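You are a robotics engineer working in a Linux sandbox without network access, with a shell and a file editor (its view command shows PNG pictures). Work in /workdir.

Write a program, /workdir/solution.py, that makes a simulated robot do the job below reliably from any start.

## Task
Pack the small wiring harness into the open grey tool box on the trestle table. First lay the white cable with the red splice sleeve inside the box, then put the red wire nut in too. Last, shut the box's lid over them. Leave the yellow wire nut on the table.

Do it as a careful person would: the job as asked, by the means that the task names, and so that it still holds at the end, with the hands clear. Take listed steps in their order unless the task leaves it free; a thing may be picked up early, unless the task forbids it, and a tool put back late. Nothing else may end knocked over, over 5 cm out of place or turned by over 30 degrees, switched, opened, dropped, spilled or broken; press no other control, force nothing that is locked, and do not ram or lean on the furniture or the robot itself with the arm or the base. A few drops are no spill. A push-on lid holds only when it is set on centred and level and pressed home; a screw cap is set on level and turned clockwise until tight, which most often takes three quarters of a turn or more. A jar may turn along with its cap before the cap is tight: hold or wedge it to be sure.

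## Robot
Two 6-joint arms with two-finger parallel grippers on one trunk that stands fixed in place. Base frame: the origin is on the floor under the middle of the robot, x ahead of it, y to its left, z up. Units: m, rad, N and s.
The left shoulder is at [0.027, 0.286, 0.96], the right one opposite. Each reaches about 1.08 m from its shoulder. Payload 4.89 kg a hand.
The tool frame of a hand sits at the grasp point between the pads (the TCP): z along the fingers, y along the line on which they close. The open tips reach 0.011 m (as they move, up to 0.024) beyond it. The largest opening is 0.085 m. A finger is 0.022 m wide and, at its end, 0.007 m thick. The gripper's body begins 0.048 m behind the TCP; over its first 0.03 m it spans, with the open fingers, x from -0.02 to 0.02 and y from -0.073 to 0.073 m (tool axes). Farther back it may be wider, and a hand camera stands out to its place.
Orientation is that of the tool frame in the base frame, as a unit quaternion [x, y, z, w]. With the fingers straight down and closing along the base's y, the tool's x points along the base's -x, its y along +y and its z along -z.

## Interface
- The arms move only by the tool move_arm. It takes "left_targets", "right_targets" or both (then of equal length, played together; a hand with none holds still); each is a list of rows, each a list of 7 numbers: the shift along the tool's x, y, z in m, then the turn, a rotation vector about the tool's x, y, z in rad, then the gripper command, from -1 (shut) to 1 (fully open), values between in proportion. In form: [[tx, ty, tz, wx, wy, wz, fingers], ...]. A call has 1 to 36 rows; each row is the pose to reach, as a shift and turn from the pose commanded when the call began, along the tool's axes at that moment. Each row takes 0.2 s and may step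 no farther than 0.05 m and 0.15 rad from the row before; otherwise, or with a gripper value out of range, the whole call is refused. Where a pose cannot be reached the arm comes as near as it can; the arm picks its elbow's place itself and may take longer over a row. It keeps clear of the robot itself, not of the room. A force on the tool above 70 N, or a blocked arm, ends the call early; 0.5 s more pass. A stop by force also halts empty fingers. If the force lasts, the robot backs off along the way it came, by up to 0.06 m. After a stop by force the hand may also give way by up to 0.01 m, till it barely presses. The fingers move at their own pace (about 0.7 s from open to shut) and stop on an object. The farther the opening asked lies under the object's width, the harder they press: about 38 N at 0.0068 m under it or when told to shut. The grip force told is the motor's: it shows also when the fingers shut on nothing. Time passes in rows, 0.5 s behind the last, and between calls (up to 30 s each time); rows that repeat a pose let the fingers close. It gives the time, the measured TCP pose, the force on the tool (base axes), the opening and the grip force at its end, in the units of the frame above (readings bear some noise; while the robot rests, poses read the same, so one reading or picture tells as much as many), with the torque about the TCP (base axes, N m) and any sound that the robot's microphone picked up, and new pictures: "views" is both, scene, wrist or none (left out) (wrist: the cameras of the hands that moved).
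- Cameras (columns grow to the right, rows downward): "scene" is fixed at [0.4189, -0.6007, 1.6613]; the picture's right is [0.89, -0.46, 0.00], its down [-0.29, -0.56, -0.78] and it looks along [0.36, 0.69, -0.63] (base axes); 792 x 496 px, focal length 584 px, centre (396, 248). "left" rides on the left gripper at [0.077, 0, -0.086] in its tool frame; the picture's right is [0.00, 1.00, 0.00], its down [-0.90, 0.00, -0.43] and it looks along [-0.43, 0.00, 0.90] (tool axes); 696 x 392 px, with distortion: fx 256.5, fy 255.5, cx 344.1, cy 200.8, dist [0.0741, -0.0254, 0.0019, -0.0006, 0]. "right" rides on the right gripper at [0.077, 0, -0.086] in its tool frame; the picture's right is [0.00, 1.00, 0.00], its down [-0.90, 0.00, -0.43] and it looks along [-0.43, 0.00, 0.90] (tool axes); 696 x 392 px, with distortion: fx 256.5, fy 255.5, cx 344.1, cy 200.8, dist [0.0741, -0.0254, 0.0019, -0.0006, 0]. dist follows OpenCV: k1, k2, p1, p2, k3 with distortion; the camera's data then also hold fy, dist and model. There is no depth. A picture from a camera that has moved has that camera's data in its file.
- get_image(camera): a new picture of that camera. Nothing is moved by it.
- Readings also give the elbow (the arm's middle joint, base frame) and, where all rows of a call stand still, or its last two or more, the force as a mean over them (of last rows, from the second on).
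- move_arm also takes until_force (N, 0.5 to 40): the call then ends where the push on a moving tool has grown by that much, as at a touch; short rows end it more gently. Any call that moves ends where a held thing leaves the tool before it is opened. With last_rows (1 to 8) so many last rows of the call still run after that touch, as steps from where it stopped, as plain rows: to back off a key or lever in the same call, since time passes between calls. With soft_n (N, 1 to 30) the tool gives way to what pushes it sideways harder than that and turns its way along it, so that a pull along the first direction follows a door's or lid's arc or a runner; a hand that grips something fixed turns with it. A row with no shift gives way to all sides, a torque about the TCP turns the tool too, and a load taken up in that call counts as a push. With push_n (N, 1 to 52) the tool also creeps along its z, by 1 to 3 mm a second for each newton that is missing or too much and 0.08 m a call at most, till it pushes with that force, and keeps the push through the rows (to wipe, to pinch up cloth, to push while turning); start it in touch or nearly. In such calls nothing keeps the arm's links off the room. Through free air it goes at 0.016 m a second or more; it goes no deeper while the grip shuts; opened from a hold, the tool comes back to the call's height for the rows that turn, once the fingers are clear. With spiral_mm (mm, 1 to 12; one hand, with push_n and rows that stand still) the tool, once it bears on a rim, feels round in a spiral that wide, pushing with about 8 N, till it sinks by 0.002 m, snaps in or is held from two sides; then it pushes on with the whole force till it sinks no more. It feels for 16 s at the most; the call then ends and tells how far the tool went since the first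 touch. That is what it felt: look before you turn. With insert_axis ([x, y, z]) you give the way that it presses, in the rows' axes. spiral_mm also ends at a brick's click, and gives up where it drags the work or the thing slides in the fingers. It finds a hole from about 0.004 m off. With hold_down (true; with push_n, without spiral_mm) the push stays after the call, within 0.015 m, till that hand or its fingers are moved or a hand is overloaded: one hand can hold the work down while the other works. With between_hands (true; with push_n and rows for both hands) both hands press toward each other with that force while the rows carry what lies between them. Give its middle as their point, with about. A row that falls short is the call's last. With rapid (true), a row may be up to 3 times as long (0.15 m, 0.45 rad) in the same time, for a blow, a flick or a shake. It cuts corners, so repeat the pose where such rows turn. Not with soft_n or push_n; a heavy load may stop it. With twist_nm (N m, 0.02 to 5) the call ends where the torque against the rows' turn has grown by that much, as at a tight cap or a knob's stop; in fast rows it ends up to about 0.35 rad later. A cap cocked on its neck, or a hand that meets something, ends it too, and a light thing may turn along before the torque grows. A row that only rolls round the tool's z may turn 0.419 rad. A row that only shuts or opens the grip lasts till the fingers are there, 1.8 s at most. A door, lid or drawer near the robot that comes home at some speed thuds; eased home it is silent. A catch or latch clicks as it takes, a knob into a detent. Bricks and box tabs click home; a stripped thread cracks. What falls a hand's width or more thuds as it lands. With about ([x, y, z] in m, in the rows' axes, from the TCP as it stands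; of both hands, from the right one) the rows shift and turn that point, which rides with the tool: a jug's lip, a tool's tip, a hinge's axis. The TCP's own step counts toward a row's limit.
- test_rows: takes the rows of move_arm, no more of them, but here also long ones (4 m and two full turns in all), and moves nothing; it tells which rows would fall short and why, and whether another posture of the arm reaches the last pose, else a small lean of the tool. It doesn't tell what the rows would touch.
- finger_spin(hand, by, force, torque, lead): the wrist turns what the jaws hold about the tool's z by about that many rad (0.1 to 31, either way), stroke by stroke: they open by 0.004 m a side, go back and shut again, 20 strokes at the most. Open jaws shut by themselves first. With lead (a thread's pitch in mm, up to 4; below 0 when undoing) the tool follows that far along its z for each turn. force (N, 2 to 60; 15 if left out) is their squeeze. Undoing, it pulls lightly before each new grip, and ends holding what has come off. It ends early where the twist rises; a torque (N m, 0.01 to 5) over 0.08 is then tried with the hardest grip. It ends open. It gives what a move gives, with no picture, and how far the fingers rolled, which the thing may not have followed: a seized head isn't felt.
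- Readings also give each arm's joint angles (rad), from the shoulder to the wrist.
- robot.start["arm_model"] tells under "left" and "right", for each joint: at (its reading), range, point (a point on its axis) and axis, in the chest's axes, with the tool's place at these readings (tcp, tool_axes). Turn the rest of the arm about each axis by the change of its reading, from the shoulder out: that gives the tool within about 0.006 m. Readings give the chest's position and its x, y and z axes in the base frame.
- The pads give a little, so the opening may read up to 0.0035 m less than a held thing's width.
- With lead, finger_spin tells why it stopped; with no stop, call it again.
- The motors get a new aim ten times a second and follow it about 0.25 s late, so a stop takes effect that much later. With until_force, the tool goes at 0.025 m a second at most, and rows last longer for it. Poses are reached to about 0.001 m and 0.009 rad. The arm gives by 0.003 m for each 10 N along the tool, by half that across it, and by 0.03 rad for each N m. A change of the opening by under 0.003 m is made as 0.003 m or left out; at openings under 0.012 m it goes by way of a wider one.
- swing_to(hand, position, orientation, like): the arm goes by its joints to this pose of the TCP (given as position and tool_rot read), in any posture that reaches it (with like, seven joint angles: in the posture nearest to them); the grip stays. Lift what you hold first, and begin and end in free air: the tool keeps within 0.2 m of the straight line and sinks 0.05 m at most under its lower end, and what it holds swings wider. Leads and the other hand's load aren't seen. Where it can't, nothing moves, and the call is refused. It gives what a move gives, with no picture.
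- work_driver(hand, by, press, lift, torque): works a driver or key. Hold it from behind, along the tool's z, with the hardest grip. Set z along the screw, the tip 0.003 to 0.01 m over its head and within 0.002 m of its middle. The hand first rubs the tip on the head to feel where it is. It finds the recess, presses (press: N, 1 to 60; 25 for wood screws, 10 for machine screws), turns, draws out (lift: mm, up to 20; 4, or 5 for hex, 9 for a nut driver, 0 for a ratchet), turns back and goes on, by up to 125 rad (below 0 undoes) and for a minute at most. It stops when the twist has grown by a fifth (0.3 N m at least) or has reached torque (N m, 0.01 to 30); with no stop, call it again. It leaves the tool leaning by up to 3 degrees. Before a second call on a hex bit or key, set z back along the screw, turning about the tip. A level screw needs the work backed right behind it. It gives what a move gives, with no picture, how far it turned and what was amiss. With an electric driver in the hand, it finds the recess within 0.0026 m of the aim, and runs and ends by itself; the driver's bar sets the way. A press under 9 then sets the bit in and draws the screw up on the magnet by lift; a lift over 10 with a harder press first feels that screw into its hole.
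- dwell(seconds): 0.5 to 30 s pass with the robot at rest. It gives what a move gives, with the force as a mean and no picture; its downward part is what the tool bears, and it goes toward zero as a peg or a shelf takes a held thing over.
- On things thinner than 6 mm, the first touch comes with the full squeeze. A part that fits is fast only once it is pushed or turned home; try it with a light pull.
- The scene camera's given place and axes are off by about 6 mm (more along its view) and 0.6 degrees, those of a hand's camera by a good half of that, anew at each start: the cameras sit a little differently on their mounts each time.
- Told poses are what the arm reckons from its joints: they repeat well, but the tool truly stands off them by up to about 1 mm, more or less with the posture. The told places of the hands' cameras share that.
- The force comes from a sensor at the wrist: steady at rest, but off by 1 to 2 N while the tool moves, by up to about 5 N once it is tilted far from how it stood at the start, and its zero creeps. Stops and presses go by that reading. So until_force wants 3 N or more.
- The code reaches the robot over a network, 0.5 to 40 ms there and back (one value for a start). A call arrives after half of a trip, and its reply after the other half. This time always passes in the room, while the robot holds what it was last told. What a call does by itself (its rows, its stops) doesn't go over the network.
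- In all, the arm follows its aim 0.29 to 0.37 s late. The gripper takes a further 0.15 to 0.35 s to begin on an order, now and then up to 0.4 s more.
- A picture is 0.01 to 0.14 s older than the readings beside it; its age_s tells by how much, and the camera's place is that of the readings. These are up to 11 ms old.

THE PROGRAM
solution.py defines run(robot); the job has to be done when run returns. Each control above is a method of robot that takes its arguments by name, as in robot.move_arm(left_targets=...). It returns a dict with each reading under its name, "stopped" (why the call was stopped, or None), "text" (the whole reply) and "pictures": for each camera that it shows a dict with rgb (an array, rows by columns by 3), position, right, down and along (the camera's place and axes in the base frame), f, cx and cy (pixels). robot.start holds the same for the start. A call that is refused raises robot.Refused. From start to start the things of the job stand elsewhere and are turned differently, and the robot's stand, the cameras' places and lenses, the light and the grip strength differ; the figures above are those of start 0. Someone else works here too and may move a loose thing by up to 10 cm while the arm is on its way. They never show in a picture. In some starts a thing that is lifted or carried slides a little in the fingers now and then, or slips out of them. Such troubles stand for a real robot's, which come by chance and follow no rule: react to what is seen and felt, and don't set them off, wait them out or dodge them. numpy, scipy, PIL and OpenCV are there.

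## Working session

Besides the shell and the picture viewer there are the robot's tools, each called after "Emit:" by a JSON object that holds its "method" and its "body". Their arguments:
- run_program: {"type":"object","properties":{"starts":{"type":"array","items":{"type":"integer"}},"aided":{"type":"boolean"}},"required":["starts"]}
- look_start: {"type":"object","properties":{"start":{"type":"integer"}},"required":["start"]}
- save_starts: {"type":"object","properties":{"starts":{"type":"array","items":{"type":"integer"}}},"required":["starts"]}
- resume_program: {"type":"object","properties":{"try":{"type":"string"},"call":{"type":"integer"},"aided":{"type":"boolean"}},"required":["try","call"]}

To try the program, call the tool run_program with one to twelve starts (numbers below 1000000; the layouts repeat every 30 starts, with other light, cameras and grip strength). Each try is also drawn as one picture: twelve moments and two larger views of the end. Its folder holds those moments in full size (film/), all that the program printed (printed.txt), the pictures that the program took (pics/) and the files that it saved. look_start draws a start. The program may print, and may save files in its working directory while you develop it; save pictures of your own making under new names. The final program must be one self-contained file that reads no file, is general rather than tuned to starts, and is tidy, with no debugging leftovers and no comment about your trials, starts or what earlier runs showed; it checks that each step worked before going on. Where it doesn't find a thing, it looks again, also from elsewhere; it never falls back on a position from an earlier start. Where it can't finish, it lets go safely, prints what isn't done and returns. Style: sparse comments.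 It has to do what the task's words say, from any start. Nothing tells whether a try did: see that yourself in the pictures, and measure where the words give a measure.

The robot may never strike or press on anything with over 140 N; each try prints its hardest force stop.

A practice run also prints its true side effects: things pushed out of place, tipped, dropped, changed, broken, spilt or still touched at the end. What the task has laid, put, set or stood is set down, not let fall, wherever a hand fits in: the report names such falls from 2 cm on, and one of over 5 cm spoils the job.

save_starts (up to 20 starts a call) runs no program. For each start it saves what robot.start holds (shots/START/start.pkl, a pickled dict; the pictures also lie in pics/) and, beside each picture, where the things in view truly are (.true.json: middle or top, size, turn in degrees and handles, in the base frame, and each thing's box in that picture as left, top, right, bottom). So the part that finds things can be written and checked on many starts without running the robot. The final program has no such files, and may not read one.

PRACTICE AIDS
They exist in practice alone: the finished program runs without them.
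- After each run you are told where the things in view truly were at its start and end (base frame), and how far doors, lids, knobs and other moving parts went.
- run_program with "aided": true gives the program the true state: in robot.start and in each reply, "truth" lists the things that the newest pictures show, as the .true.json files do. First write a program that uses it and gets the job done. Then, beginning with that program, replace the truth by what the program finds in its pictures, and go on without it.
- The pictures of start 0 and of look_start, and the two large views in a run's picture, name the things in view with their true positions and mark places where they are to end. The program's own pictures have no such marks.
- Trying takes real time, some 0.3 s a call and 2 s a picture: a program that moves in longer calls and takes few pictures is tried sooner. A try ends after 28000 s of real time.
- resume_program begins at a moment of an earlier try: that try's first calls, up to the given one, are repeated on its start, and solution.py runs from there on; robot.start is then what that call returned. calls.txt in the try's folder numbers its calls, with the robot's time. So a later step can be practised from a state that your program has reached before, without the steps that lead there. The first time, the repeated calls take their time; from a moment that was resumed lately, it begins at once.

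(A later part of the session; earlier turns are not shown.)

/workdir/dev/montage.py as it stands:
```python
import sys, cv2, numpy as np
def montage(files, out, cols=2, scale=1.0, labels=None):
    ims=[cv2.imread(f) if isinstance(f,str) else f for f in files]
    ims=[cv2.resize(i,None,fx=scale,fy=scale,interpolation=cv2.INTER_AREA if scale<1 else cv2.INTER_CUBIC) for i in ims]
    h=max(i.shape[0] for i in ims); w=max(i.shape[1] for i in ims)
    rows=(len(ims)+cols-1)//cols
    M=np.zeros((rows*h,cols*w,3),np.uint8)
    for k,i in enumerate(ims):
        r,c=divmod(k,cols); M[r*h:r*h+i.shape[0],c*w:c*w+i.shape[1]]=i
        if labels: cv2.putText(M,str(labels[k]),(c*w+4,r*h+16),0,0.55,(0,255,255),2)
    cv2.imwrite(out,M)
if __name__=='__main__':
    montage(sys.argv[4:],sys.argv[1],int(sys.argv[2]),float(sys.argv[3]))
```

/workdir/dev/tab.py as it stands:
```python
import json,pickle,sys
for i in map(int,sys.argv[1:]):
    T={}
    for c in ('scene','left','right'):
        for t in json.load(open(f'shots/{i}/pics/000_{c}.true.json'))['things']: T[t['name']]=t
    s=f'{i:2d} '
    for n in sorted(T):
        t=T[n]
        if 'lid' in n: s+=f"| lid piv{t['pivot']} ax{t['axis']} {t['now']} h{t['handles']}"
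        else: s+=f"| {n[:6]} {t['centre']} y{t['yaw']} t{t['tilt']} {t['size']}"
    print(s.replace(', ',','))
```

```bash
cd /workdir; python3 dev/tab.py $(seq 20 33); python3 - <<'E'
import sys; sys.path.insert(0,'dev')
from montage import montage
ids=list(range(12,32))
montage([f'shots/{i}/pics/000_scene.png' for i in ids],f'view/scenes12.png',4,0.6,ids)
ids=[1,2,3,8,9,14]
montage([f'shots/{i}/pics/000_{c}.png' for i in ids for c in ('right','left')],f'view/wr.png',2,1.0,[i for i in ids for c in 'ab'])
E
```

```text
20 | screw  [0.51,0.48,0.872] y20.0 t0 [0.1,0.075,0.065]| sleeve [0.421,-0.016,0.78] y77.0 t0 [0.17,0.012,0.01]| tool b [0.892,0.022,0.836] y-170.0 t0 [0.4,0.208,0.123]| lid piv[0.91,-0.082,0.899] ax[0.99,0.17,0.0] 105.0 h[[0.92,-0.142,1.104]]| wire n [0.53,0.311,0.788] y137.0 t0 [0.024,0.017,0.026]
21 | sleeve [0.452,-0.062,0.78] y-50.0 t0 [0.17,0.012,0.01]| tool b [0.861,-0.032,0.836] y5.0 t0 [0.4,0.208,0.123]| lid piv[0.851,0.074,0.899] ax[-1.0,-0.09,0.0] 105.0 h[[0.846,0.134,1.104]]| wire n [0.501,0.143,0.788] y64.0 t0 [0.024,0.017,0.026]
22 | sleeve [0.641,0.314,0.78] y-156.0 t0 [0.17,0.012,0.01]| tool b [0.69,-0.15,0.836] y-90.0 t0 [0.4,0.208,0.123]| lid piv[0.796,-0.15,0.899] ax[0.0,1.0,0.0] 105.0 h[[0.857,-0.15,1.104]]| wire n [0.964,0.166,0.788] y84.0 t0 [0.024,0.017,0.026]
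23 | sleeve [0.7,0.359,0.78] y100.0 t0 [0.17,0.012,0.01]| tool b [0.74,-0.15,0.836] y-90.0 t0 [0.4,0.208,0.123]| lid piv[0.846,-0.15,0.899] ax[0.0,1.0,0.0] 105.0 h[[0.907,-0.15,1.104]]| wire n [1.038,0.303,0.788] y3.0 t0 [0.024,0.017,0.026]
24 | sleeve [0.711,0.023,0.78] y-48.0 t0 [0.17,0.012,0.01]| tool b [0.667,-0.342,0.836] y-96.0 t0 [0.4,0.208,0.123]| lid piv[0.772,-0.353,0.899] ax[0.1,0.99,0.0] 105.0 h[[0.833,-0.359,1.104]]| wire n [0.967,0.183,0.788] y-76.0 t0 [0.024,0.017,0.026]
25 | sleeve [0.763,0.423,0.78] y-27.0 t0 [0.17,0.012,0.01]| tool b [0.747,-0.077,0.836] y92.0 t0 [0.4,0.208,0.123]| lid piv[0.641,-0.081,0.899] ax[0.04,-1.0,0.0] 105.0 h[[0.58,-0.084,1.104]]| wire n [1.035,0.341,0.788] y99.0 t0 [0.024,0.017,0.026]
26 | sleeve [0.734,0.217,0.78] y51.0 t0 [0.17,0.012,0.01]| tool b [0.718,-0.24,0.836] y-83.0 t0 [0.4,0.208,0.123]| lid piv[0.823,-0.227,0.899] ax[-0.12,0.99,0.0] 105.0 h[[0.884,-0.22,1.104]]| wire n [1.001,0.092,0.788] y164.0 t0 [0.024,0.017,0.026]
27 | sleeve [0.692,0.15,0.78] y-117.0 t0 [0.17,0.012,0.01]| tool b [0.692,-0.284,0.836] y88.0 t0 [0.4,0.208,0.123]| lid piv[0.586,-0.28,0.899] ax[-0.03,-1.0,0.0] 105.0 h[[0.525,-0.278,1.104]]| wire n [0.97,0.379,0.788] y41.0 t0 [0.024,0.017,0.026]
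28 | sleeve [0.723,0.295,0.78] y169.0 t0 [0.17,0.012,0.01]| tool b [0.674,-0.117,0.836] y89.0 t0 [0.4,0.208,0.123]| lid piv[0.568,-0.115,0.899] ax[-0.02,-1.0,0.0] 105.0 h[[0.507,-0.114,1.104]]| wire n [0.945,0.13,0.788] y-49.0 t0 [0.024,0.017,0.026]
29 | sleeve [0.723,0.443,0.78] y-21.0 t0 [0.17,0.012,0.01]| tool b [0.691,-0.065,0.836] y-92.0 t0 [0.4,0.208,0.123]| lid piv[0.797,-0.069,0.899] ax[0.03,1.0,0.0] 105.0 h[[0.858,-0.071,1.104]]| wire n [0.957,0.193,0.788] y-78.0 t0 [0.024,0.017,0.026]Traceback (most recent call last):
  File "/workdir/dev/tab.py", line 10, in <module>
    else: s+=f"| {n[:6]} {t['centre']} y{t['yaw']} t{t['tilt']} {t['size']}"
                                         ~^^^^^^^
KeyError: 'yaw'
```

View /workdir/view/scenes12.png

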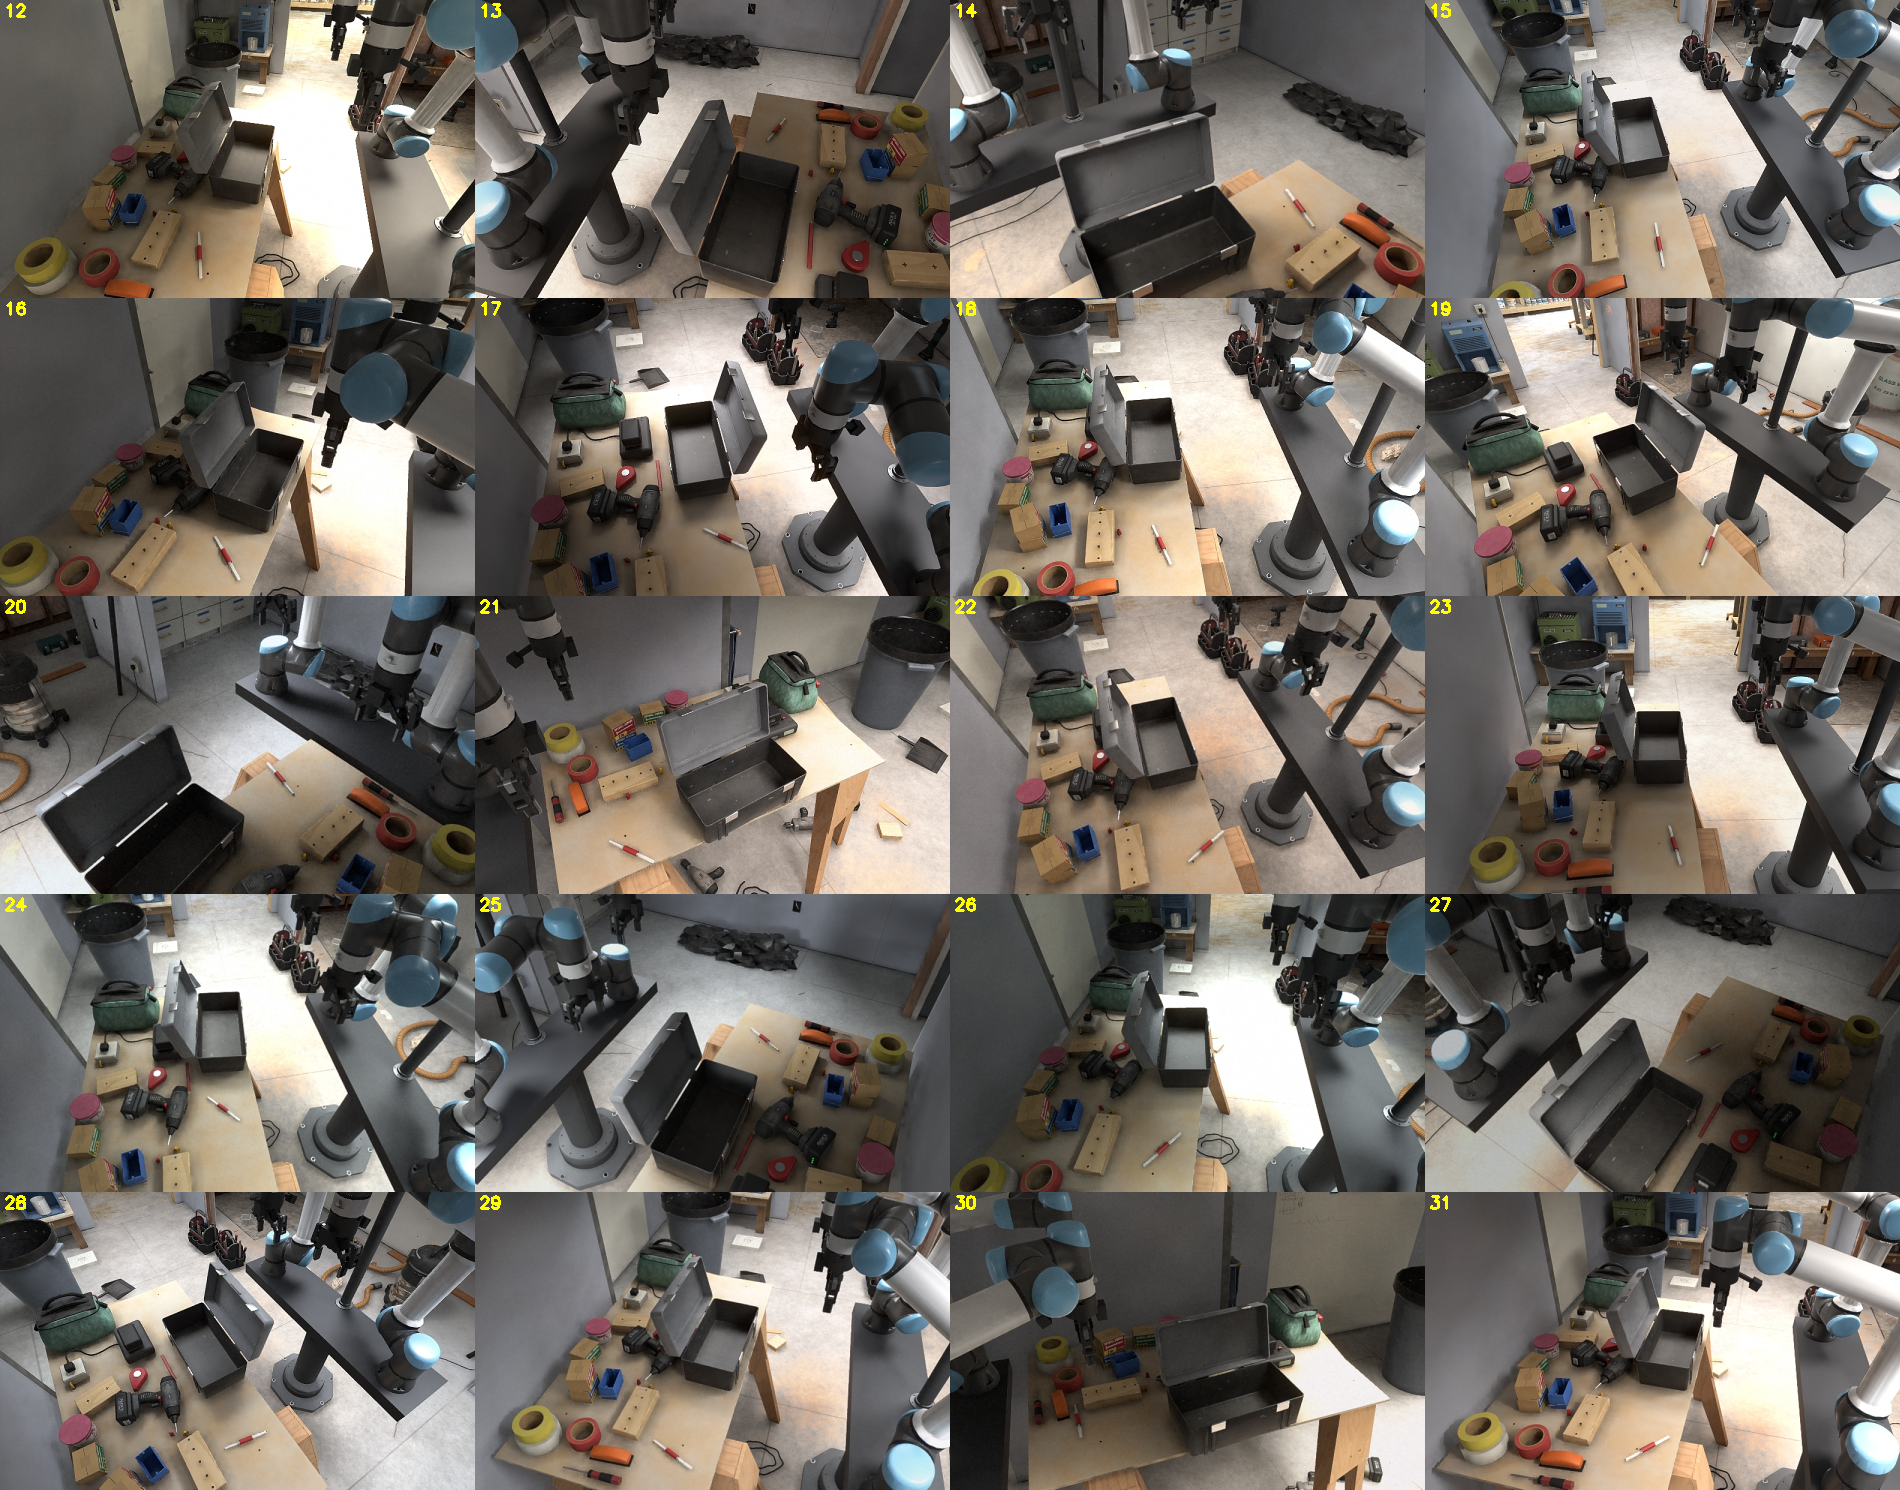

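```bash
cd /workdir; sed -i "s/y{t\['yaw'\]} t{t\['tilt'\]} {t\['size'\]}/y{t.get('yaw')} t{t.get('tilt')}/" dev/tab.py; python3 dev/tab.py $(seq 30 34); cat shots/30/pics/*true.json | head -c 3000; python3 - <<'E'
import json,glob,collections
c=collections.Counter()
for f in glob.glob('shots/*/pics/*.true.json'):
    for t in json.load(open(f))['things']: c[t['name']]+=1
print(c)
E
```

```text
30 | drywal [0.34,0.21,0.798] y95.0 t0| first  [0.47,0.2,0.819] yNone tNone| screw  [0.56,0.43,0.872] y20.0 t0| sleeve [0.391,0.118,0.78] y92.0 t0| tool b [0.889,-0.047,0.836] y4.0 t0| lid piv[0.881,0.059,0.899] ax[-1.0,-0.08,0.0] 105.0 h[[0.876,0.12,1.104]]| wire n [0.671,0.273,0.788] y99.0 t0
31 | sleeve [0.665,0.39,0.78] y48.0 t0| tool b [0.69,-0.1,0.836] y-90.0 t0| lid piv[0.796,-0.1,0.899] ax[0.0,1.0,0.0] 105.0 h[[0.857,-0.1,1.104]]| wire n [0.982,0.312,0.788] y-93.0 t0
32 | sleeve [0.71,0.304,0.78] y-104.0 t0| tool b [0.733,-0.158,0.836] y84.0 t0| lid piv[0.628,-0.146,0.899] ax[-0.11,-0.99,0.0] 105.0 h[[0.567,-0.14,1.104]]| wire n [1.045,0.362,0.788] y39.0 t0
33 | sleeve [0.758,0.26,0.78] y152.0 t0| tool b [0.74,-0.2,0.836] y-90.0 t0| lid piv[0.846,-0.2,0.899] ax[0.0,1.0,0.0] 105.0 h[[0.907,-0.2,1.104]]| wire n [0.884,0.238,0.788] y-138.0 t0
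34 | sleeve [0.792,0.269,0.78] y124.0 t0| tool b [0.74,-0.1,0.836] y-90.0 t0| lid piv[0.846,-0.1,0.899] ax[0.0,1.0,0.0] 105.0 h[[0.907,-0.1,1.104]]| wire n [0.88,0.221,0.788] y137.0 t0
{"time_s": 0.0, "things": [{"name": "sleeved cable splice", "centre": [0.391, 0.118, 0.78], "size": [0.17, 0.012, 0.01], "yaw": 92.0, "tilt": 0, "foot_top_z": [0.775, 0.785], "box": [276, 81, 368, 93]}, {"name": "tool box", "centre": [0.889, -0.047, 0.836], "size": [0.4, 0.208, 0.123], "yaw": 4.0, "tilt": 0, "foot_top_z": [0.775, 0.898], "box": [174, 224, 300, 387]}, {"name": "wire nut", "centre": [0.671, 0.273, 0.788], "size": [0.024, 0.017, 0.026], "yaw": 99.0, "tilt": 0, "foot_top_z": [0.775, 0.801], "box": [387, 215, 398, 225]}, {"name": "tool box lid", "centre": [0.876, 0.127, 0.992], "handles": [[0.876, 0.12, 1.104]], "moves": "turns", "axis": [-1.0, -0.08, 0.0], "pivot": [0.881, 0.059, 0.899], "now": 105.0, "shut_open": [0.0, 105.0], "box": [282, 254, 343, 373]}, {"name": "first cleat screw", "centre": [0.47, 0.2, 0.819], "moves": "slides", "axis": [0.0, 0.0, -1.0], "now": 0.0, "shut_open": [0.0, 0.01]}, {"name": "drywall rasp", "centre": [0.34, 0.21, 0.798], "size": [0.14, 0.042, 0.046], "yaw": 95.0, "tilt": 0, "foot_top_z": [0.775, 0.821], "box": [332, 35, 414, 72]}, {"name": "screw box", "centre": [0.56, 0.43, 0.872], "size": [0.1, 0.075, 0.065], "yaw": 20.0, "tilt": 0, "foot_top_z": [0.84, 0.905], "box": [462, 154, 532, 229]}]}{"time_s": 0.0, "things": [{"name": "sleeved cable splice", "centre": [0.391, 0.118, 0.78], "size": [0.17, 0.012, 0.01], "yaw": 92.0, "tilt": 0, "foot_top_z": [0.775, 0.785], "box": [440, 80, 538, 94]}, {"name": "tool box", "centre": [0.889, -0.047, 0.836], "size": [0.4, 0.208, 0.123], "yaw": 4.0, "tilt": 0, "foot_top_z": [0.775, 0.898], "box": [332, 227,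 440, 389]}, {"name": "wire nut", "centre": [0.671, 0.273, 0.788], "size": [0.024, 0.017, 0.026], "yaw": 99.0, "tilt": 0, "foot_top_z": [0.775, 0.801], "box": [521, 218, 536, 228]}, {"name": "tool box lid", "centre": [0.876, 0.127, 0.992], "handles": [[0.876, 0.12, 1.104]], "moves": "turns", "axis": [-1.0, -0.08, 0.0], "pivot": [0.881, 0.059, 0.899], "now": 105.0, "shut_open": [0.0, 105.0], "box": [428, 256, 566, 408]}, {"name": "first cleat screw", "centre": [0.47, 0.2, 0.819], "moves": "slides", "axis": [0.0, 0.0, -1.0], "now": 0.0, "shut_open": [0.0, 0.01], "box": [531, 133, 539, 138]}, {"name": "drywall rasp", "centre": [0.34, 0.21, 0.798], "size": [0.14, 0.042, 0.046], "yaw": 95.0, "tilt": 0, "foot_top_z": [0.775, 0.821], "box": [505, 34, 607, 71]}, {"name": "screw box", "centre": [0.56, 0.43, 0.872], "size": [0.1, 0.075, 0.065], "yaw": 20.0, "tilt": 0, "foot_top_z": [0.84, 0.905], "box": [631, 156, 713, 233]}]}{"time_s": 0.0, "things": [{"name": "sleeved cable splice", "centre": [0.391, 0.118, 0.78], "size": [0.17, 0.012, 0.01], "yaw": 92.0, "tilt": 0, "foot_top_z": [0.775, 0.785], "box": [205, 354, 222, 410]}, {"name": "tool box", "centre": [0.889, -0.047, 0.836], "size": [0.4, 0.208, 0.123], "yaw": 4.0, "tilt": 0, "foot_top_z": [0.775, 0.898], "box": [361, 282, 590, 441]}, {"name": "wire nut", "centre": [0.671, 0.273, 0.788], "size": [0.024, 0.017, 0.026]Counter({'sleeved cable splice': 120, 'tool box': 120, 'wire nut': 120, 'tool box lid': 120, 'screw box': 6, 'first cleat screw': 3, 'drywall rasp': 3})
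```

View /workdir/view/wr.png

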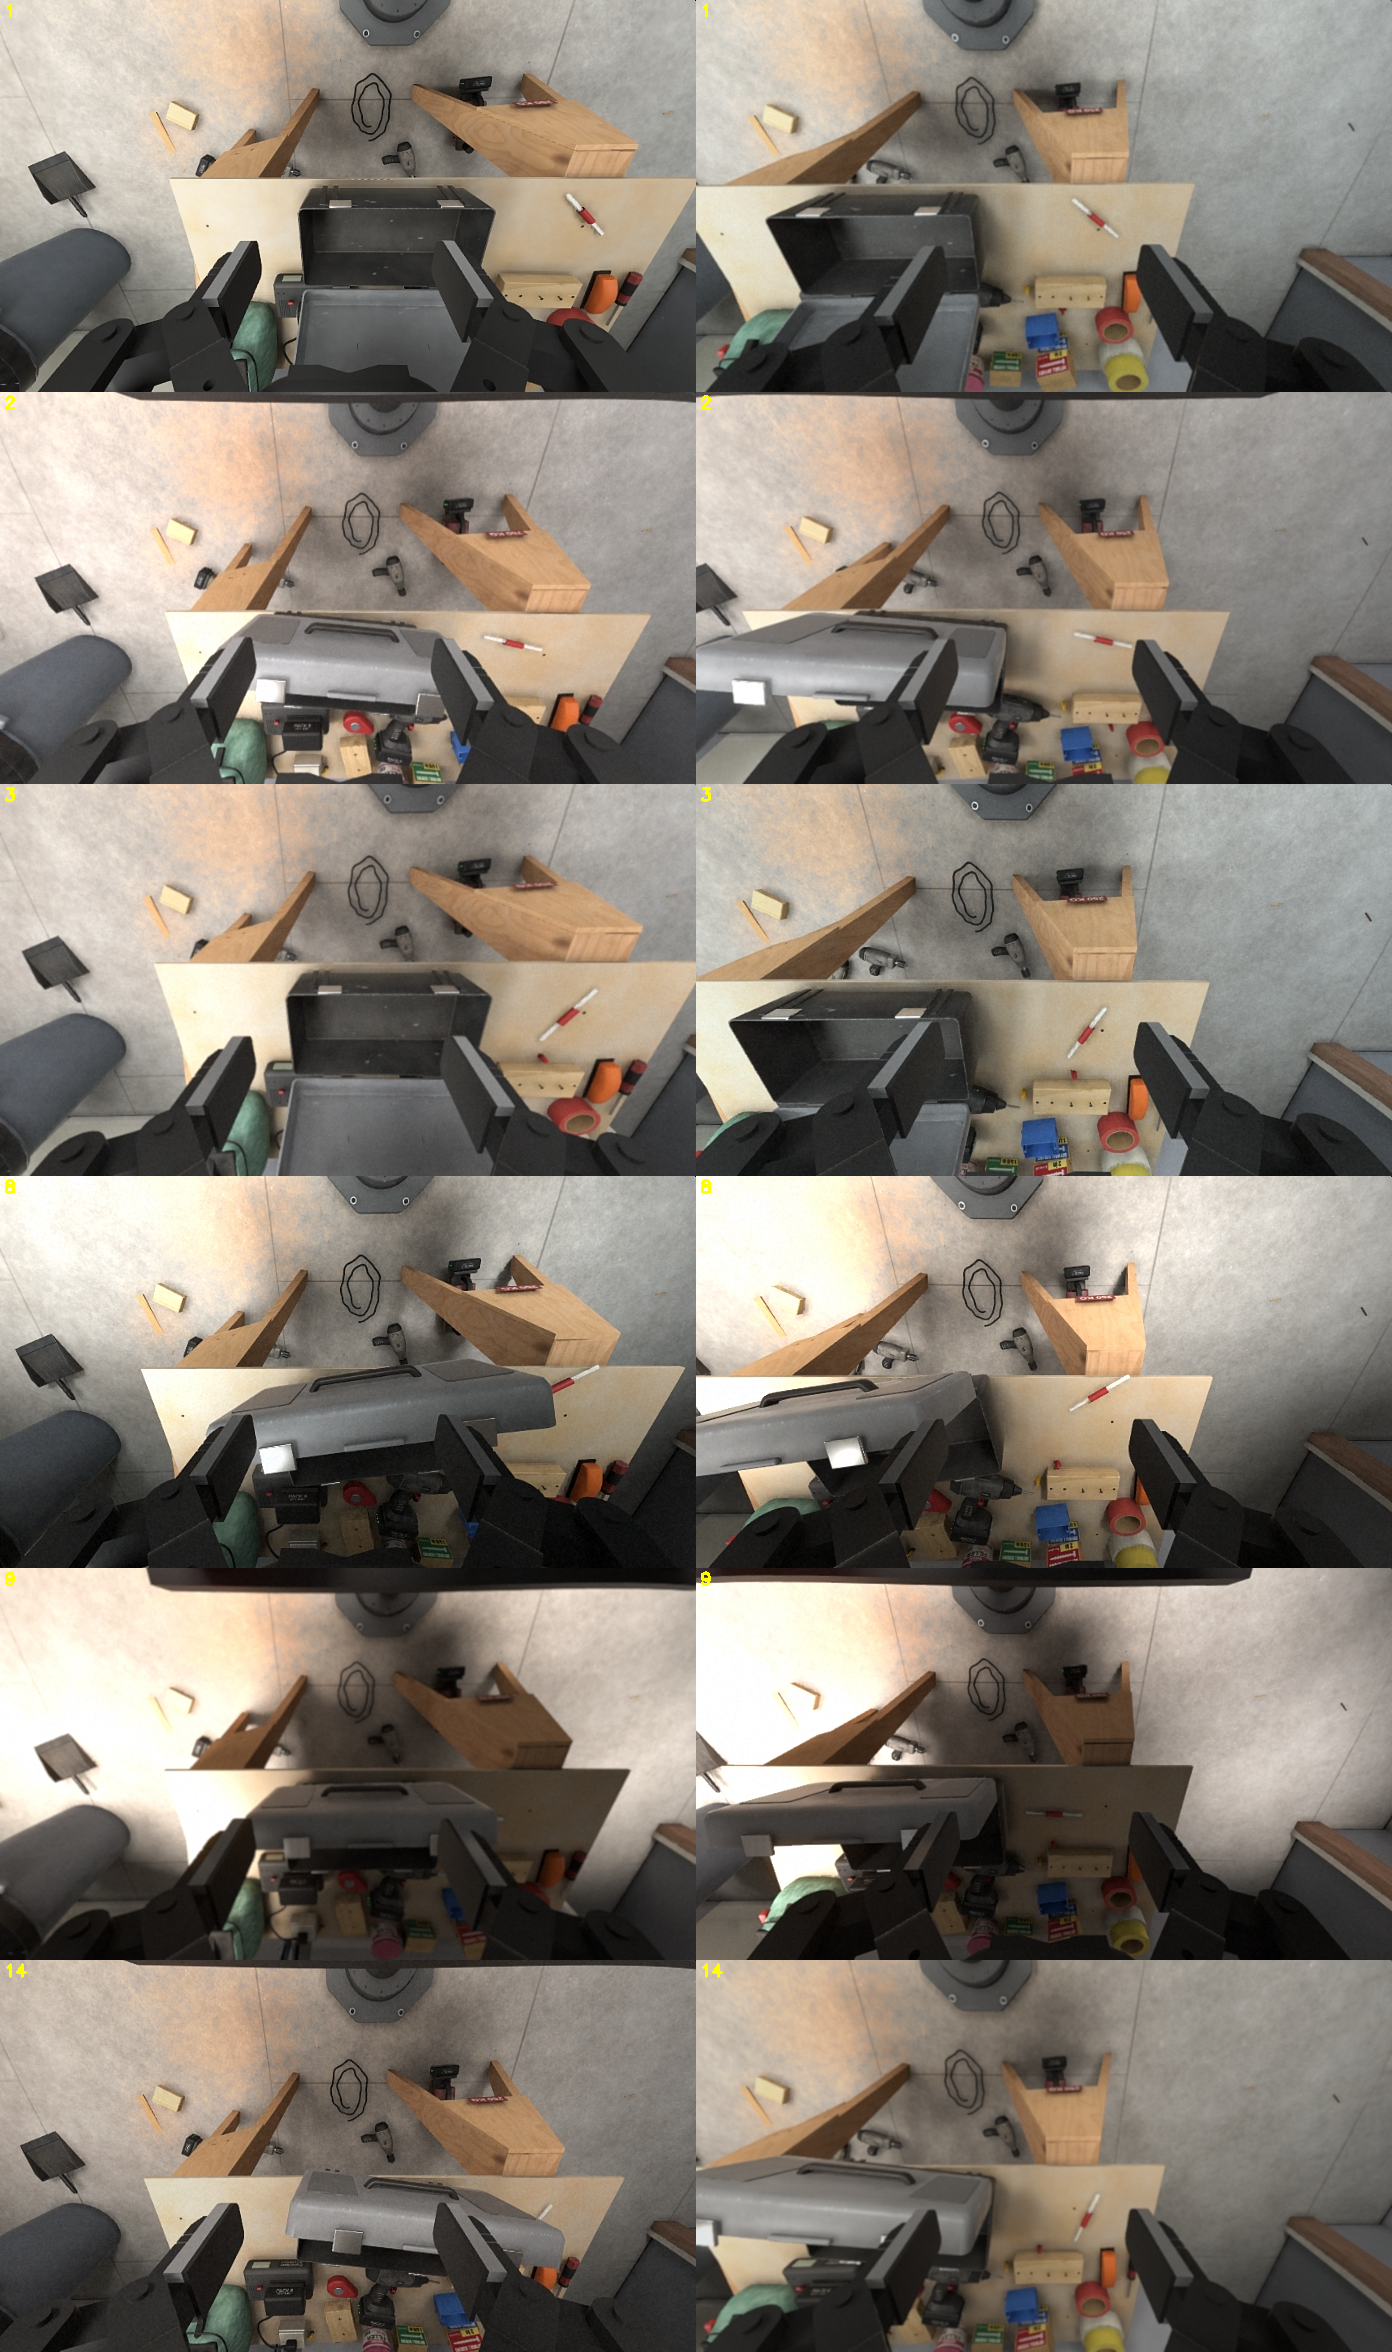

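```bash
cd /workdir; cat > dev/base.py <<'E'
import numpy as np, cv2, pickle
from scipy.spatial.transform import Rotation as Rot
UP=np.array([0,0,1.])
def rv(v): return Rot.from_rotvec(v).as_matrix()
def unit(v): v=np.asarray(v,float); return v/np.linalg.norm(v)
def tool(z,x):
    z=unit(z); x=np.asarray(x,float); x=unit(x-z*(x@z)); return np.stack([x,np.cross(z,x),z],1)
def grip_cmd(gap): return float(np.clip(gap/0.085*2-1,-1,1))
class Hand:
    def __init__(s,robot,name):
        s.robot,s.name=robot,name; s.g=1.0; s.read(robot.start); s.sync()
    def read(s,r):
        s.r=r; n=s.name
        if n+'_position' in r:
            s.mp=np.array(r[n+'_position']); s.mR=Rot.from_quat(r[n+'_tool_rot']).as_matrix()
            s.f=np.array(r[n+'_wrist_force']); s.gap=r[n+'_finger_gap']
    def sync(s): s.p,s.R=s.mp.copy(),s.mR.copy()
    def path(s,poses,g=None,step=0.04,turn=0.12,views='none',**kw):
        if g is not None: s.g=g
        rows=[]; p,R=s.p,s.R
        for q,Q in poses:
            q=np.asarray(q,float); w=Rot.from_matrix(R.T@Q).as_rotvec()
            n=max(1,int(np.ceil(max(np.linalg.norm(q-p)/step,np.linalg.norm(w)/turn))))
            rows+=[(p+(q-p)*k/n,R@rv(w*k/n)) for k in range(1,n+1)]; p,R=q,Q
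        while rows:
            part,rows=rows[:36],rows[36:]
            T=[[*map(float,s.R.T@(q-s.p)),*map(float,Rot.from_matrix(s.R.T@Q).as_rotvec()),s.g] for q,Q in part]
            r=s.robot.move_arm(**{s.name+'_targets':T},views=views if not rows else 'none',**kw)
            s.read(r); s.p,s.R=part[-1]
            if r['stopped']: s.sync(); break
        return r
    def go(s,p=None,R=None,**kw): return s.path([(s.p if p is None else p,s.R if R is None else R)],**kw)
    def log(s,tag=''):
        print(tag,s.name,'t',s.r['t'],'p',s.mp.round(4),'err',(s.mp-s.p).round(4),'f',s.f.round(1),'gap',s.gap,'stop',s.r['stopped'],[l for l in s.r['text'].split('\n') if not l.startswith(('left_','right_','chest','t:'))])
CAM_P=np.array([0.077,0,-0.086]); CAM_A=unit([-0.43,0,0.903])
def look_pose(cam,target,x):
    a=unit(np.asarray(target)-cam); x=np.asarray(x,float); up=unit(x-a*(x@a))
    z=a*CAM_A[2]+up*(-CAM_A[0]); R=tool(z,up)
    return np.asarray(cam)-R@CAM_P,R
def truth(r): return {t['name']:t for t in r['truth']}
E
cat > dev/e1.py <<'E'
def run(robot):
    T=truth(robot.start); print(robot.start['truth'])
    H=Hand(robot,'right'); L=Hand(robot,'left')
    b=T['tool box']; yaw=np.radians(b['yaw']); ex=np.array([np.cos(yaw),np.sin(yaw),0]); ey=np.cross(UP,ex)
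    c=np.array([*b['centre'][:2],0.775])
    W=lambda x,y,z: c+ex*x+ey*y+UP*z
    for cam,tg,x in [(W(0,-0.05,0.55),W(0,0.05,0.1),(-1,0,0)),(W(0,-0.3,0.4),W(0,0.1,0.15),(-1,0,1))]:
        p,R=look_pose(cam,tg,x); r=H.go(p,R,views='wrist'); H.log()
    print(r['text']); print(r.keys())
    p,R=look_pose(W(-0.42,0.05,0.3),W(0,0.05,0.12),(0,1,1))
    L.go(np.array([0.6,0.3,1.25]),R); L.go(p,R,views='wrist'); L.log()
    L.go(p+[0,0.1,0.1])
    R=tool(-UP,-ey)
    H.go(W(0,0,0.45),R,g=-1); H.log()
    # finger behind lid, tool leaning
    R=tool(-UP*np.cos(0.3)+ey*np.sin(0.3),-ey)
    H.go(W(0,0.25,0.42),R); H.log()
    H.go(W(0,0.25,0.315),R,until_force=4); H.log('down')
    for y in np.arange(0.23,0.08,-0.015):
        r=H.go(W(0,y,0.33),step=0.01,views='scene'); H.log(f'y={y:.3f}')
        t=truth(r); print('   lid',t['tool box lid']['now'],t['tool box']['centre'],t['tool box']['yaw'])
        if t['tool box lid']['now']<50: break
    r=H.go(H.p+UP*0.1,views='both'); print(r['truth'])
    p,R=look_pose(W(-0.4,0.0,0.2),W(0,0.0,0.12),(0,1,1))
    L.go(p,R,views='wrist'); L.log()
E
cat dev/base.py dev/e1.py > solution.py
```

```text
(no output)
```

Emit:
{"method": "run_program", "body": {"starts": [1], "aided": true}}

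```text
start 1: the program ran to its end; ended at 44 s after 21 calls; force stops 0; side effects: none; picture: runs/003_start1/film.png
truly, at the start (base frame, m): sleeved cable splice middle [0.665, 0.39, 0.78], turned 48.0 degrees; tool box middle [0.69, -0.1, 0.836], turned -90.0 degrees; wire nut middle [0.982, 0.312, 0.788], turned -93.0 degrees; tool box lid middle [0.865, -0.1, 0.992], turned to 105.0 degrees (shut 0.0, open 105.0)
truly, at the end (base frame, m): sleeved cable splice middle [0.665, 0.39, 0.78], turned 48.0 degrees; tool box middle [0.69, -0.1, 0.836], turned -90.0 degrees; wire nut middle [0.982, 0.312, 0.788], turned -93.0 degrees; tool box lid middle [0.865, -0.1, 0.992], turned to 105.0 degrees (shut 0.0, open 105.0); wire nut middle [0.9, 0.205, 0.788], turned 0.0 degrees; screw gun chuck middle [0.914, 0.146, 0.807], turned to -0.0 degrees (shut 0.0, open 360.0); screw gun direction switch middle [0.928, 0.048, 0.812], slid to 0.0 (shut 0.0, open 0.008); screw gun middle [0.941, 0.041, 0.809], turned 75.0 degrees; screw gun trigger middle [0.954, 0.054, 0.809], slid to -0.0 (shut 0.0, open 0.008); single wall box middle [1.04, 0.25, 0.81], turned 10.0 degrees; drywall rasp middle [0.91, 0.51, 0.798], turned 5.0 degrees; pack five release button middle [1.067, 0.061, 0.812], turned to -0.0 degrees (shut 0.0, open 12.0); battery pack middle [1.054, 0.006, 0.812], turned 75.0 degrees; chalk line reel middle [0.973, -0.105, 0.792], turned 60.0 degrees
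truly, parts that move: tool box lid turns from 0 (shut) to 105 (open) degrees: 105 at the start, 105 to 105 on the way, 105 at the end; screw gun chuck turns from 0 (shut) to 360 (open) degrees: -0 at the start, -0 to -0 on the way, -0 at the end; screw gun trigger slides from 0 (shut) to 8 (open) mm: -0 at the start, -0 to -0 on the way, -0 at the end; pack five release button turns from 0 (shut) to 12 (open) degrees: -0 at the start, -0 to -0 on the way, -0 at the end; screw gun direction switch slides from 0 (shut) to 8 (open) mm: 0 at the start, 0 to 0 on the way, 0 at the end
-0.9 -0.7] gap 0.0 stop None ["right joints allow a turn about the tool's z of: [2.793, -3.316]"]
   lid 105.0 [0.69, -0.1, 0.836] -90.0
y=0.110 right t 38.7 p [ 0.5765 -0.0814  1.1712] err [-0.2235  0.0186  0.0662] f [ 0.7 -0.9 -0.7] gap 0.0 stop None ["right joints allow a turn about the tool's z of: [2.793, -3.316]"]
   lid 105.0 [0.69, -0.1, 0.836] -90.0
y=0.095 right t 39.8 p [ 0.5623 -0.0833  1.1738] err [-0.2227  0.0167  0.0688] f [ 0.9 -0.8 -0.7] gap 0.0 stop None ["right joints allow a turn about the tool's z of: [2.793, -3.316]"]
   lid 105.0 [0.69, -0.1, 0.836] -90.0
y=0.080 right t 40.9 p [ 0.547  -0.0849  1.1774] err [-0.223   0.0151  0.0724] f [ 0.2 -0.1 -0.5] gap 0.0 stop None ["right joints allow a turn about the tool's z of: [2.793, -3.316]"]
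   lid 105.0 [0.69, -0.1, 0.836] -90.0
[{'name': 'sleeved cable splice', 'centre': [0.665, 0.39, 0.78], 'size': [0.17, 0.012, 0.01], 'yaw': 48.0, 'tilt': 0, 'foot_top_z': [0.775, 0.785]}, {'name': 'tool box', 'centre': [0.69, -0.1, 0.836], 'size': [0.4, 0.208, 0.123], 'yaw': -90.0, 'tilt': 0, 'foot_top_z': [0.775, 0.898]}, {'name': 'wire nut', 'centre': [0.982, 0.312, 0.788], 'size': [0.024, 0.017, 0.026], 'yaw': -93.0, 'tilt': 0, 'foot_top_z': [0.775, 0.801]}, {'name': 'tool box lid', 'centre': [0.865, -0.1, 0.992], 'handles': [[0.857, -0.1, 1.104]], 'moves': 'turns', 'axis': [0.0, 1.0, 0.0], 'pivot': [0.796, -0.1, 0.899], 'now': 105.0, 'shut_open': [0.0, 105.0]}, {'name': 'wire nut', 'centre': [0.9, 0.205, 0.788], 'size': [0.024, 0.017, 0.026], 'yaw': 0.0, 'tilt': 0, 'foot_top_z': [0.775, 0.801]}, {'name': 'screw gun chuck', 'centre': [0.914, 0.146, 0.807], 'moves': 'turns', 'axis': [0.26, 0.97, 0.0], 'pivot': [0.914, 0.147, 0.807], 'now': -0.0, 'shut_open': [0.0, 360.0]}, {'name': 'drywall rasp', 'centre': [0.91, 0.51, 0.798], 'size': [0.14, 0.042, 0.046], 'yaw': 5.0, 'tilt': 0, 'foot_top_z': [0.775, 0.821]}, {'name': 'single wall box', 'centre': [1.04, 0.25, 0.81], 'size': [0.058, 0.095, 0.07], 'yaw': 10.0, 'tilt': 0, 'foot_top_z': [0.775, 0.845]}, {'name': 'screwdriver', 'centre': [0.94, 0.585, 0.787], 'size': [0.2, 0.028, 0.028], 'yaw': 2.0, 'tilt': 1, 'foot_top_z': [0.771, 0.803]}, {'name': 'seam tape roll', 'centre': [1.03, 0.47, 0.799], 'size': [0.106, 0.106, 0.048], 'yaw': 0.0, 'tilt': 0, 'foot_top_z': [0.775, 0.823]}]
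 left t 44.1 p [0.6899 0.1973 0.9209] err [-0.0001 -0.0005 -0.0005] f [-4.9  2.5  8.3] gap 0.0852 stop None ["left joints allow a turn about the tool's z of: [2.269, -3.84]"]
```

```bash
cd /workdir; ls runs/003_start1 runs/003_start1/*/; cut -c1-330 runs/003_start1/printed.txt | head -50; head -c 1500 runs/003_start1/calls.txt
```

```text
runs/003_start1:
calls.txt
film
film.png
pics
printed.txt
solution.py

runs/003_start1/film/:
00_0s.png
01_15s.png
02_23s.png
03_30s.png
04_31s.png
05_33s.png
06_34s.png
07_37s.png
08_38s.png
09_40s.png
10_41s.png
11_44s.png

runs/003_start1/pics/:
000_left.json
000_left.png
000_right.json
000_right.png
000_scene.json
000_scene.png
001_right.json
001_right.png
002_right.json
002_right.png
005_left.json
005_left.png
013_scene.json
013_scene.png
014_scene.json
014_scene.png
015_scene.json
015_scene.png
016_scene.json
016_scene.png
017_scene.json
017_scene.png
018_scene.json
018_scene.png
019_scene.json
019_scene.png
020_scene.json
020_scene.png
021_scene.json
021_scene.png
022_scene.json
022_scene.png
023_scene.json
023_scene.png
024_right.json
024_right.png
024_scene.json
024_scene.png
025_left.json
025_left.png
[{'name': 'sleeved cable splice', 'centre': [0.665, 0.39, 0.78], 'size': [0.17, 0.012, 0.01], 'yaw': 48.0, 'tilt': 0, 'foot_top_z': [0.775, 0.785]}, {'name': 'tool box', 'centre': [0.69, -0.1, 0.836], 'size': [0.4, 0.208, 0.123], 'yaw': -90.0, 'tilt': 0, 'foot_top_z': [0.775, 0.898]}, {'name': 'wire nut', 'centre': [0.982, 0.312
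 right t 2.5 p [ 0.678  -0.1069  1.2258] err [-0.0178 -0.0069  0.0019] f [-0.3 -0.1  0.2] gap 0.0852 stop None ['right hand out of reach, approached as far as the arm can: row 8 (row 8: joint 3 at its end (1 is at the shoulder); short by 0.019 m and 0.017 rad)', "right joints allow a turn about the tool's z of: [2.793, -3.316]"]
 right t 8.4 p [ 0.4646 -0.1075  1.0945] err [-0.0021 -0.0075  0.0058] f [ 2.2  0.5 -1.2] gap 0.0852 stop None ['right hand out of reach, approached as far as the arm can: row 26 (row 26: joint 6 at its end (1 is at the shoulder); short by 0.005 m and 0.087 rad)', "right joints allow a turn about the tool's z of: [0.0, -6.109]"]
t: 8.4
left_position: [0.4076, 0.2425, 1.2826]
left_tool_rot: [0.0, 1.0, 0.0, 0.0]
left_wrist_force: [1.1, 0.1, 0.5]
left_wrist_torque: [0.02, 0.14, 0.01]
left_finger_gap: 0.0852
left_grip_force: 0.2
left_joint angles: [0.122, -0.225, 0.0, 1.403, 1.176, 1.571, 0.122]
left_elbow: [-0.0348, 0.425, 1.3738]
right_position: [0.4646, -0.1075, 1.0945]
right_tool_rot: [0.732, 0.093, 0.675, -0.002]
right_wrist_force: [2.2, 0.5, -1.2]
right_wrist_torque: [0.14, -0.06, 0.16]
right_finger_gap: 0.0852
right_grip_force: 0.1
right_joint angles: [0.616, 0.276, 0.0, 2.412, 4.159, 2.054, 3.065]
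right_elbow: [0.151, -0.3469, 1.369]
right hand out of reach, approached as far as the arm can: row 26 (row 26: joint 6 at its end (1 is at the shoulder); short by 0.005 m and 0.087 rad)
right joints allow a turn about the tool's z of: [0.0, -6.109]
chest position: [-0.0001, 0.0002, 0.96]
chest axes: [[1.0, 0.0, -0.0001], [0.0, 1.0, -0.0001], [0.0001, 0.0001, 1.0]]
dict_keys(['stopped', 'text', 't', 'left_position', 'left_tool_rot', 'left_wrist_force', 'left_wrist_torque', 'left_finger_gap', 'left_grip_force', 'left_joint angles', 'left_elbow', 'right_position', 'right_tool_rot', 'right_wrist_force', 'right_wrist_torque', 'right_finger_gap', 'right_grip_force', 'right_joint angles', 'right
 left t 15.0 p [0.7404 0.2302 1.0009] err [ 0.0004 -0.0008 -0.0006] f [-4.1  3.   7.5] gap 0.0852 stop None ["left joints allow a turn about the tool's z of: [2.793, -3.142]"]
 right t 22.6 p [ 0.6795 -0.0577  1.2361] err [-0.0105  0.0423  0.0111] f [-0.6 -0.5 -0.3] gap 0.0 stop None ["right joints allow a turn about the tool's z of: [2.793, -3.142]"]
 right t 23.7 p [ 0.7291 -0.0514  1.2292] err [-0.2109  0.0486  0.0342] f [ 0.7 -0.8 -0.6] gap 0.0 stop None ['right hand out of reach, approached as far as the arm can: row 2 (row 2: joint 3 at its end (1 is at the shoulder); short by 0.022 m and 0.017 rad)', "right joints allow a turn about the tool's z of: [2.793, -3.142]"]
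down right t 28.6 p [ 0.7091 -0.068   1.1273] err [-0.2309  0.032   0.0373] f [ 0.4 -0.6 -0.2] gap 0.0 stop None ["right joints allow a turn about the tool's z of: [2.793, -3.142]"]
y=0.230 right t 29.9 p [ 0.6928 -0.0677  1.1462] err [-0.2272  0.0323  0.0412] f [ 0.6 -0.9 -0.9] gap 0.0 stop None ["right joints allow a turn about the tool's z of: [2.793, -3.142]"]
   lid 105.0 [0.69, -0.1, 0.836] -90.0
y=0.215 right t 31.0 p [ 0.6779 -0.0697  1.1492] err [-0.2271  0.0303  0.0442] f [ 1.  -1.  -0.6] gap 0.0 stop None ["right joints allow a turn about the tool's z of: [2.793, -3.142]"]
   lid 105.0 [0.69, -0.1, 0.836] -90.0
y=0.200 right t 32.1 p [ 0.6634 -0.071   1.1525] err [-0.2266  0.029   0.0475] f [ 0.7 -1.  -0.7] gap 0.0 stop None ["right joints allow a turn about the tool's z of: [2.793, -3.142]"]
   lid 105.0 [0.69, -0.1, 0.836] -90.0
y=0.185 right t 33.2 p [ 0.6488 -0.0729  1.156 ] err [-0.2262  0.0271  0.051 ] f [ 0.4 -0.2 -0.6] gap 0.0 stop None ["right joints allow a turn about the tool's z of: [2.793, -3.142]"]
   lid 105.0 [0.69, -0.1, 0.836] -90.0
y=0.170 right t 34.3 p [ 0.6348 -0.0747  1.1593] err [-0.2252  0.0253  0.0543] f [ 0.8 -0.3 -0.5] gap 0.0 stop None ["right joints allow a turn about the tool's z of: [2.793, -3.142]"]
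   lid 105.0 [0.69, -0.1, 0.836] -90.0
y=0.155 right t 35.4 p [ 0.6196 -0.0762  1.1619] err [-0.2254  0.0238  0.0569] f [ 0.4 -0.8 -0.8] gap 0.0 stop None ["right joints allow a turn about the tool's z of: [2.793, -3.316]"]
   lid 105.0 [0.69, -0.1, 0.836] -90.0
y=0.140 right t 36.5 p [ 0.6056 -0.078   1.1654] err [-0.2244  0.022   0.0604] f [ 1.2 -0.5 -0.5] gap 0.0 stop None ["right joints allow a turn about the tool's z of: [2.793, -3.316]"]
   lid 105.0 [0.69, -0.1, 0.836] -90.0
y=0.125 right t 37.6 p [ 0.591  -0.0797  1.1677] err [-0.224   0.0203  0.0627] f [ 0.5 -0.9 -0.7] gap 0.0 stop None ["right joints allow a turn about the tool's z of: [2.793, -3.316]"]
   lid 105.0 [0.69, -0.1, 0.836] -90.0
y=0.110 right t 38.7 p [ 0.5765 -0.0814  1.1712] err [-0.2235  0.0186  0.0662] f [ 0.7 -0.9 -0.7] gap 0.0 stop None ["right joints allow a turn about the tool's z of: [2.793, -3.316]"]
   lid 105.0 [0.69, -0.1, 0.836] -90.0
y=0.095 right t 39.8 p [ 0.5623 -0.0833  1.1738] err [-0.2227  0.0167  0.0688] f [ 0.9 -0.8 -0.7] gap 0.0 stop None ["right joints allow a turn about the tool's z of: [2.793, -3.316]"]
   lid 105.0 [0.69, -0.1, 0.836] -90.0
y=0.080 right t 40.9 p [ 0.547  -0.0849  1.1774] err [-0.223   0.0151  0.0724] f [ 0.2 -0.1 -0.5] gap 0.0 stop None ["right joints allow a turn about the tool's z of: [2.793, -3.316]"]
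1 2.5 s move_arm
2 8.4 s move_arm
3 12.7 s move_arm
4 15.0 s move_arm
5 16.5 s move_arm
6 22.6 s move_arm
7 23.7 s move_arm
8 28.6 s move_arm
9 29.9 s move_arm
10 31.0 s move_arm
11 32.1 s move_arm
12 33.2 s move_arm
13 34.3 s move_arm
14 35.4 s move_arm
15 36.5 s move_arm
16 37.6 s move_arm
17 38.7 s move_arm
18 39.8 s move_arm
19 40.9 s move_arm
20 42.2 s move_arm
21 44.1 s move_arm
```

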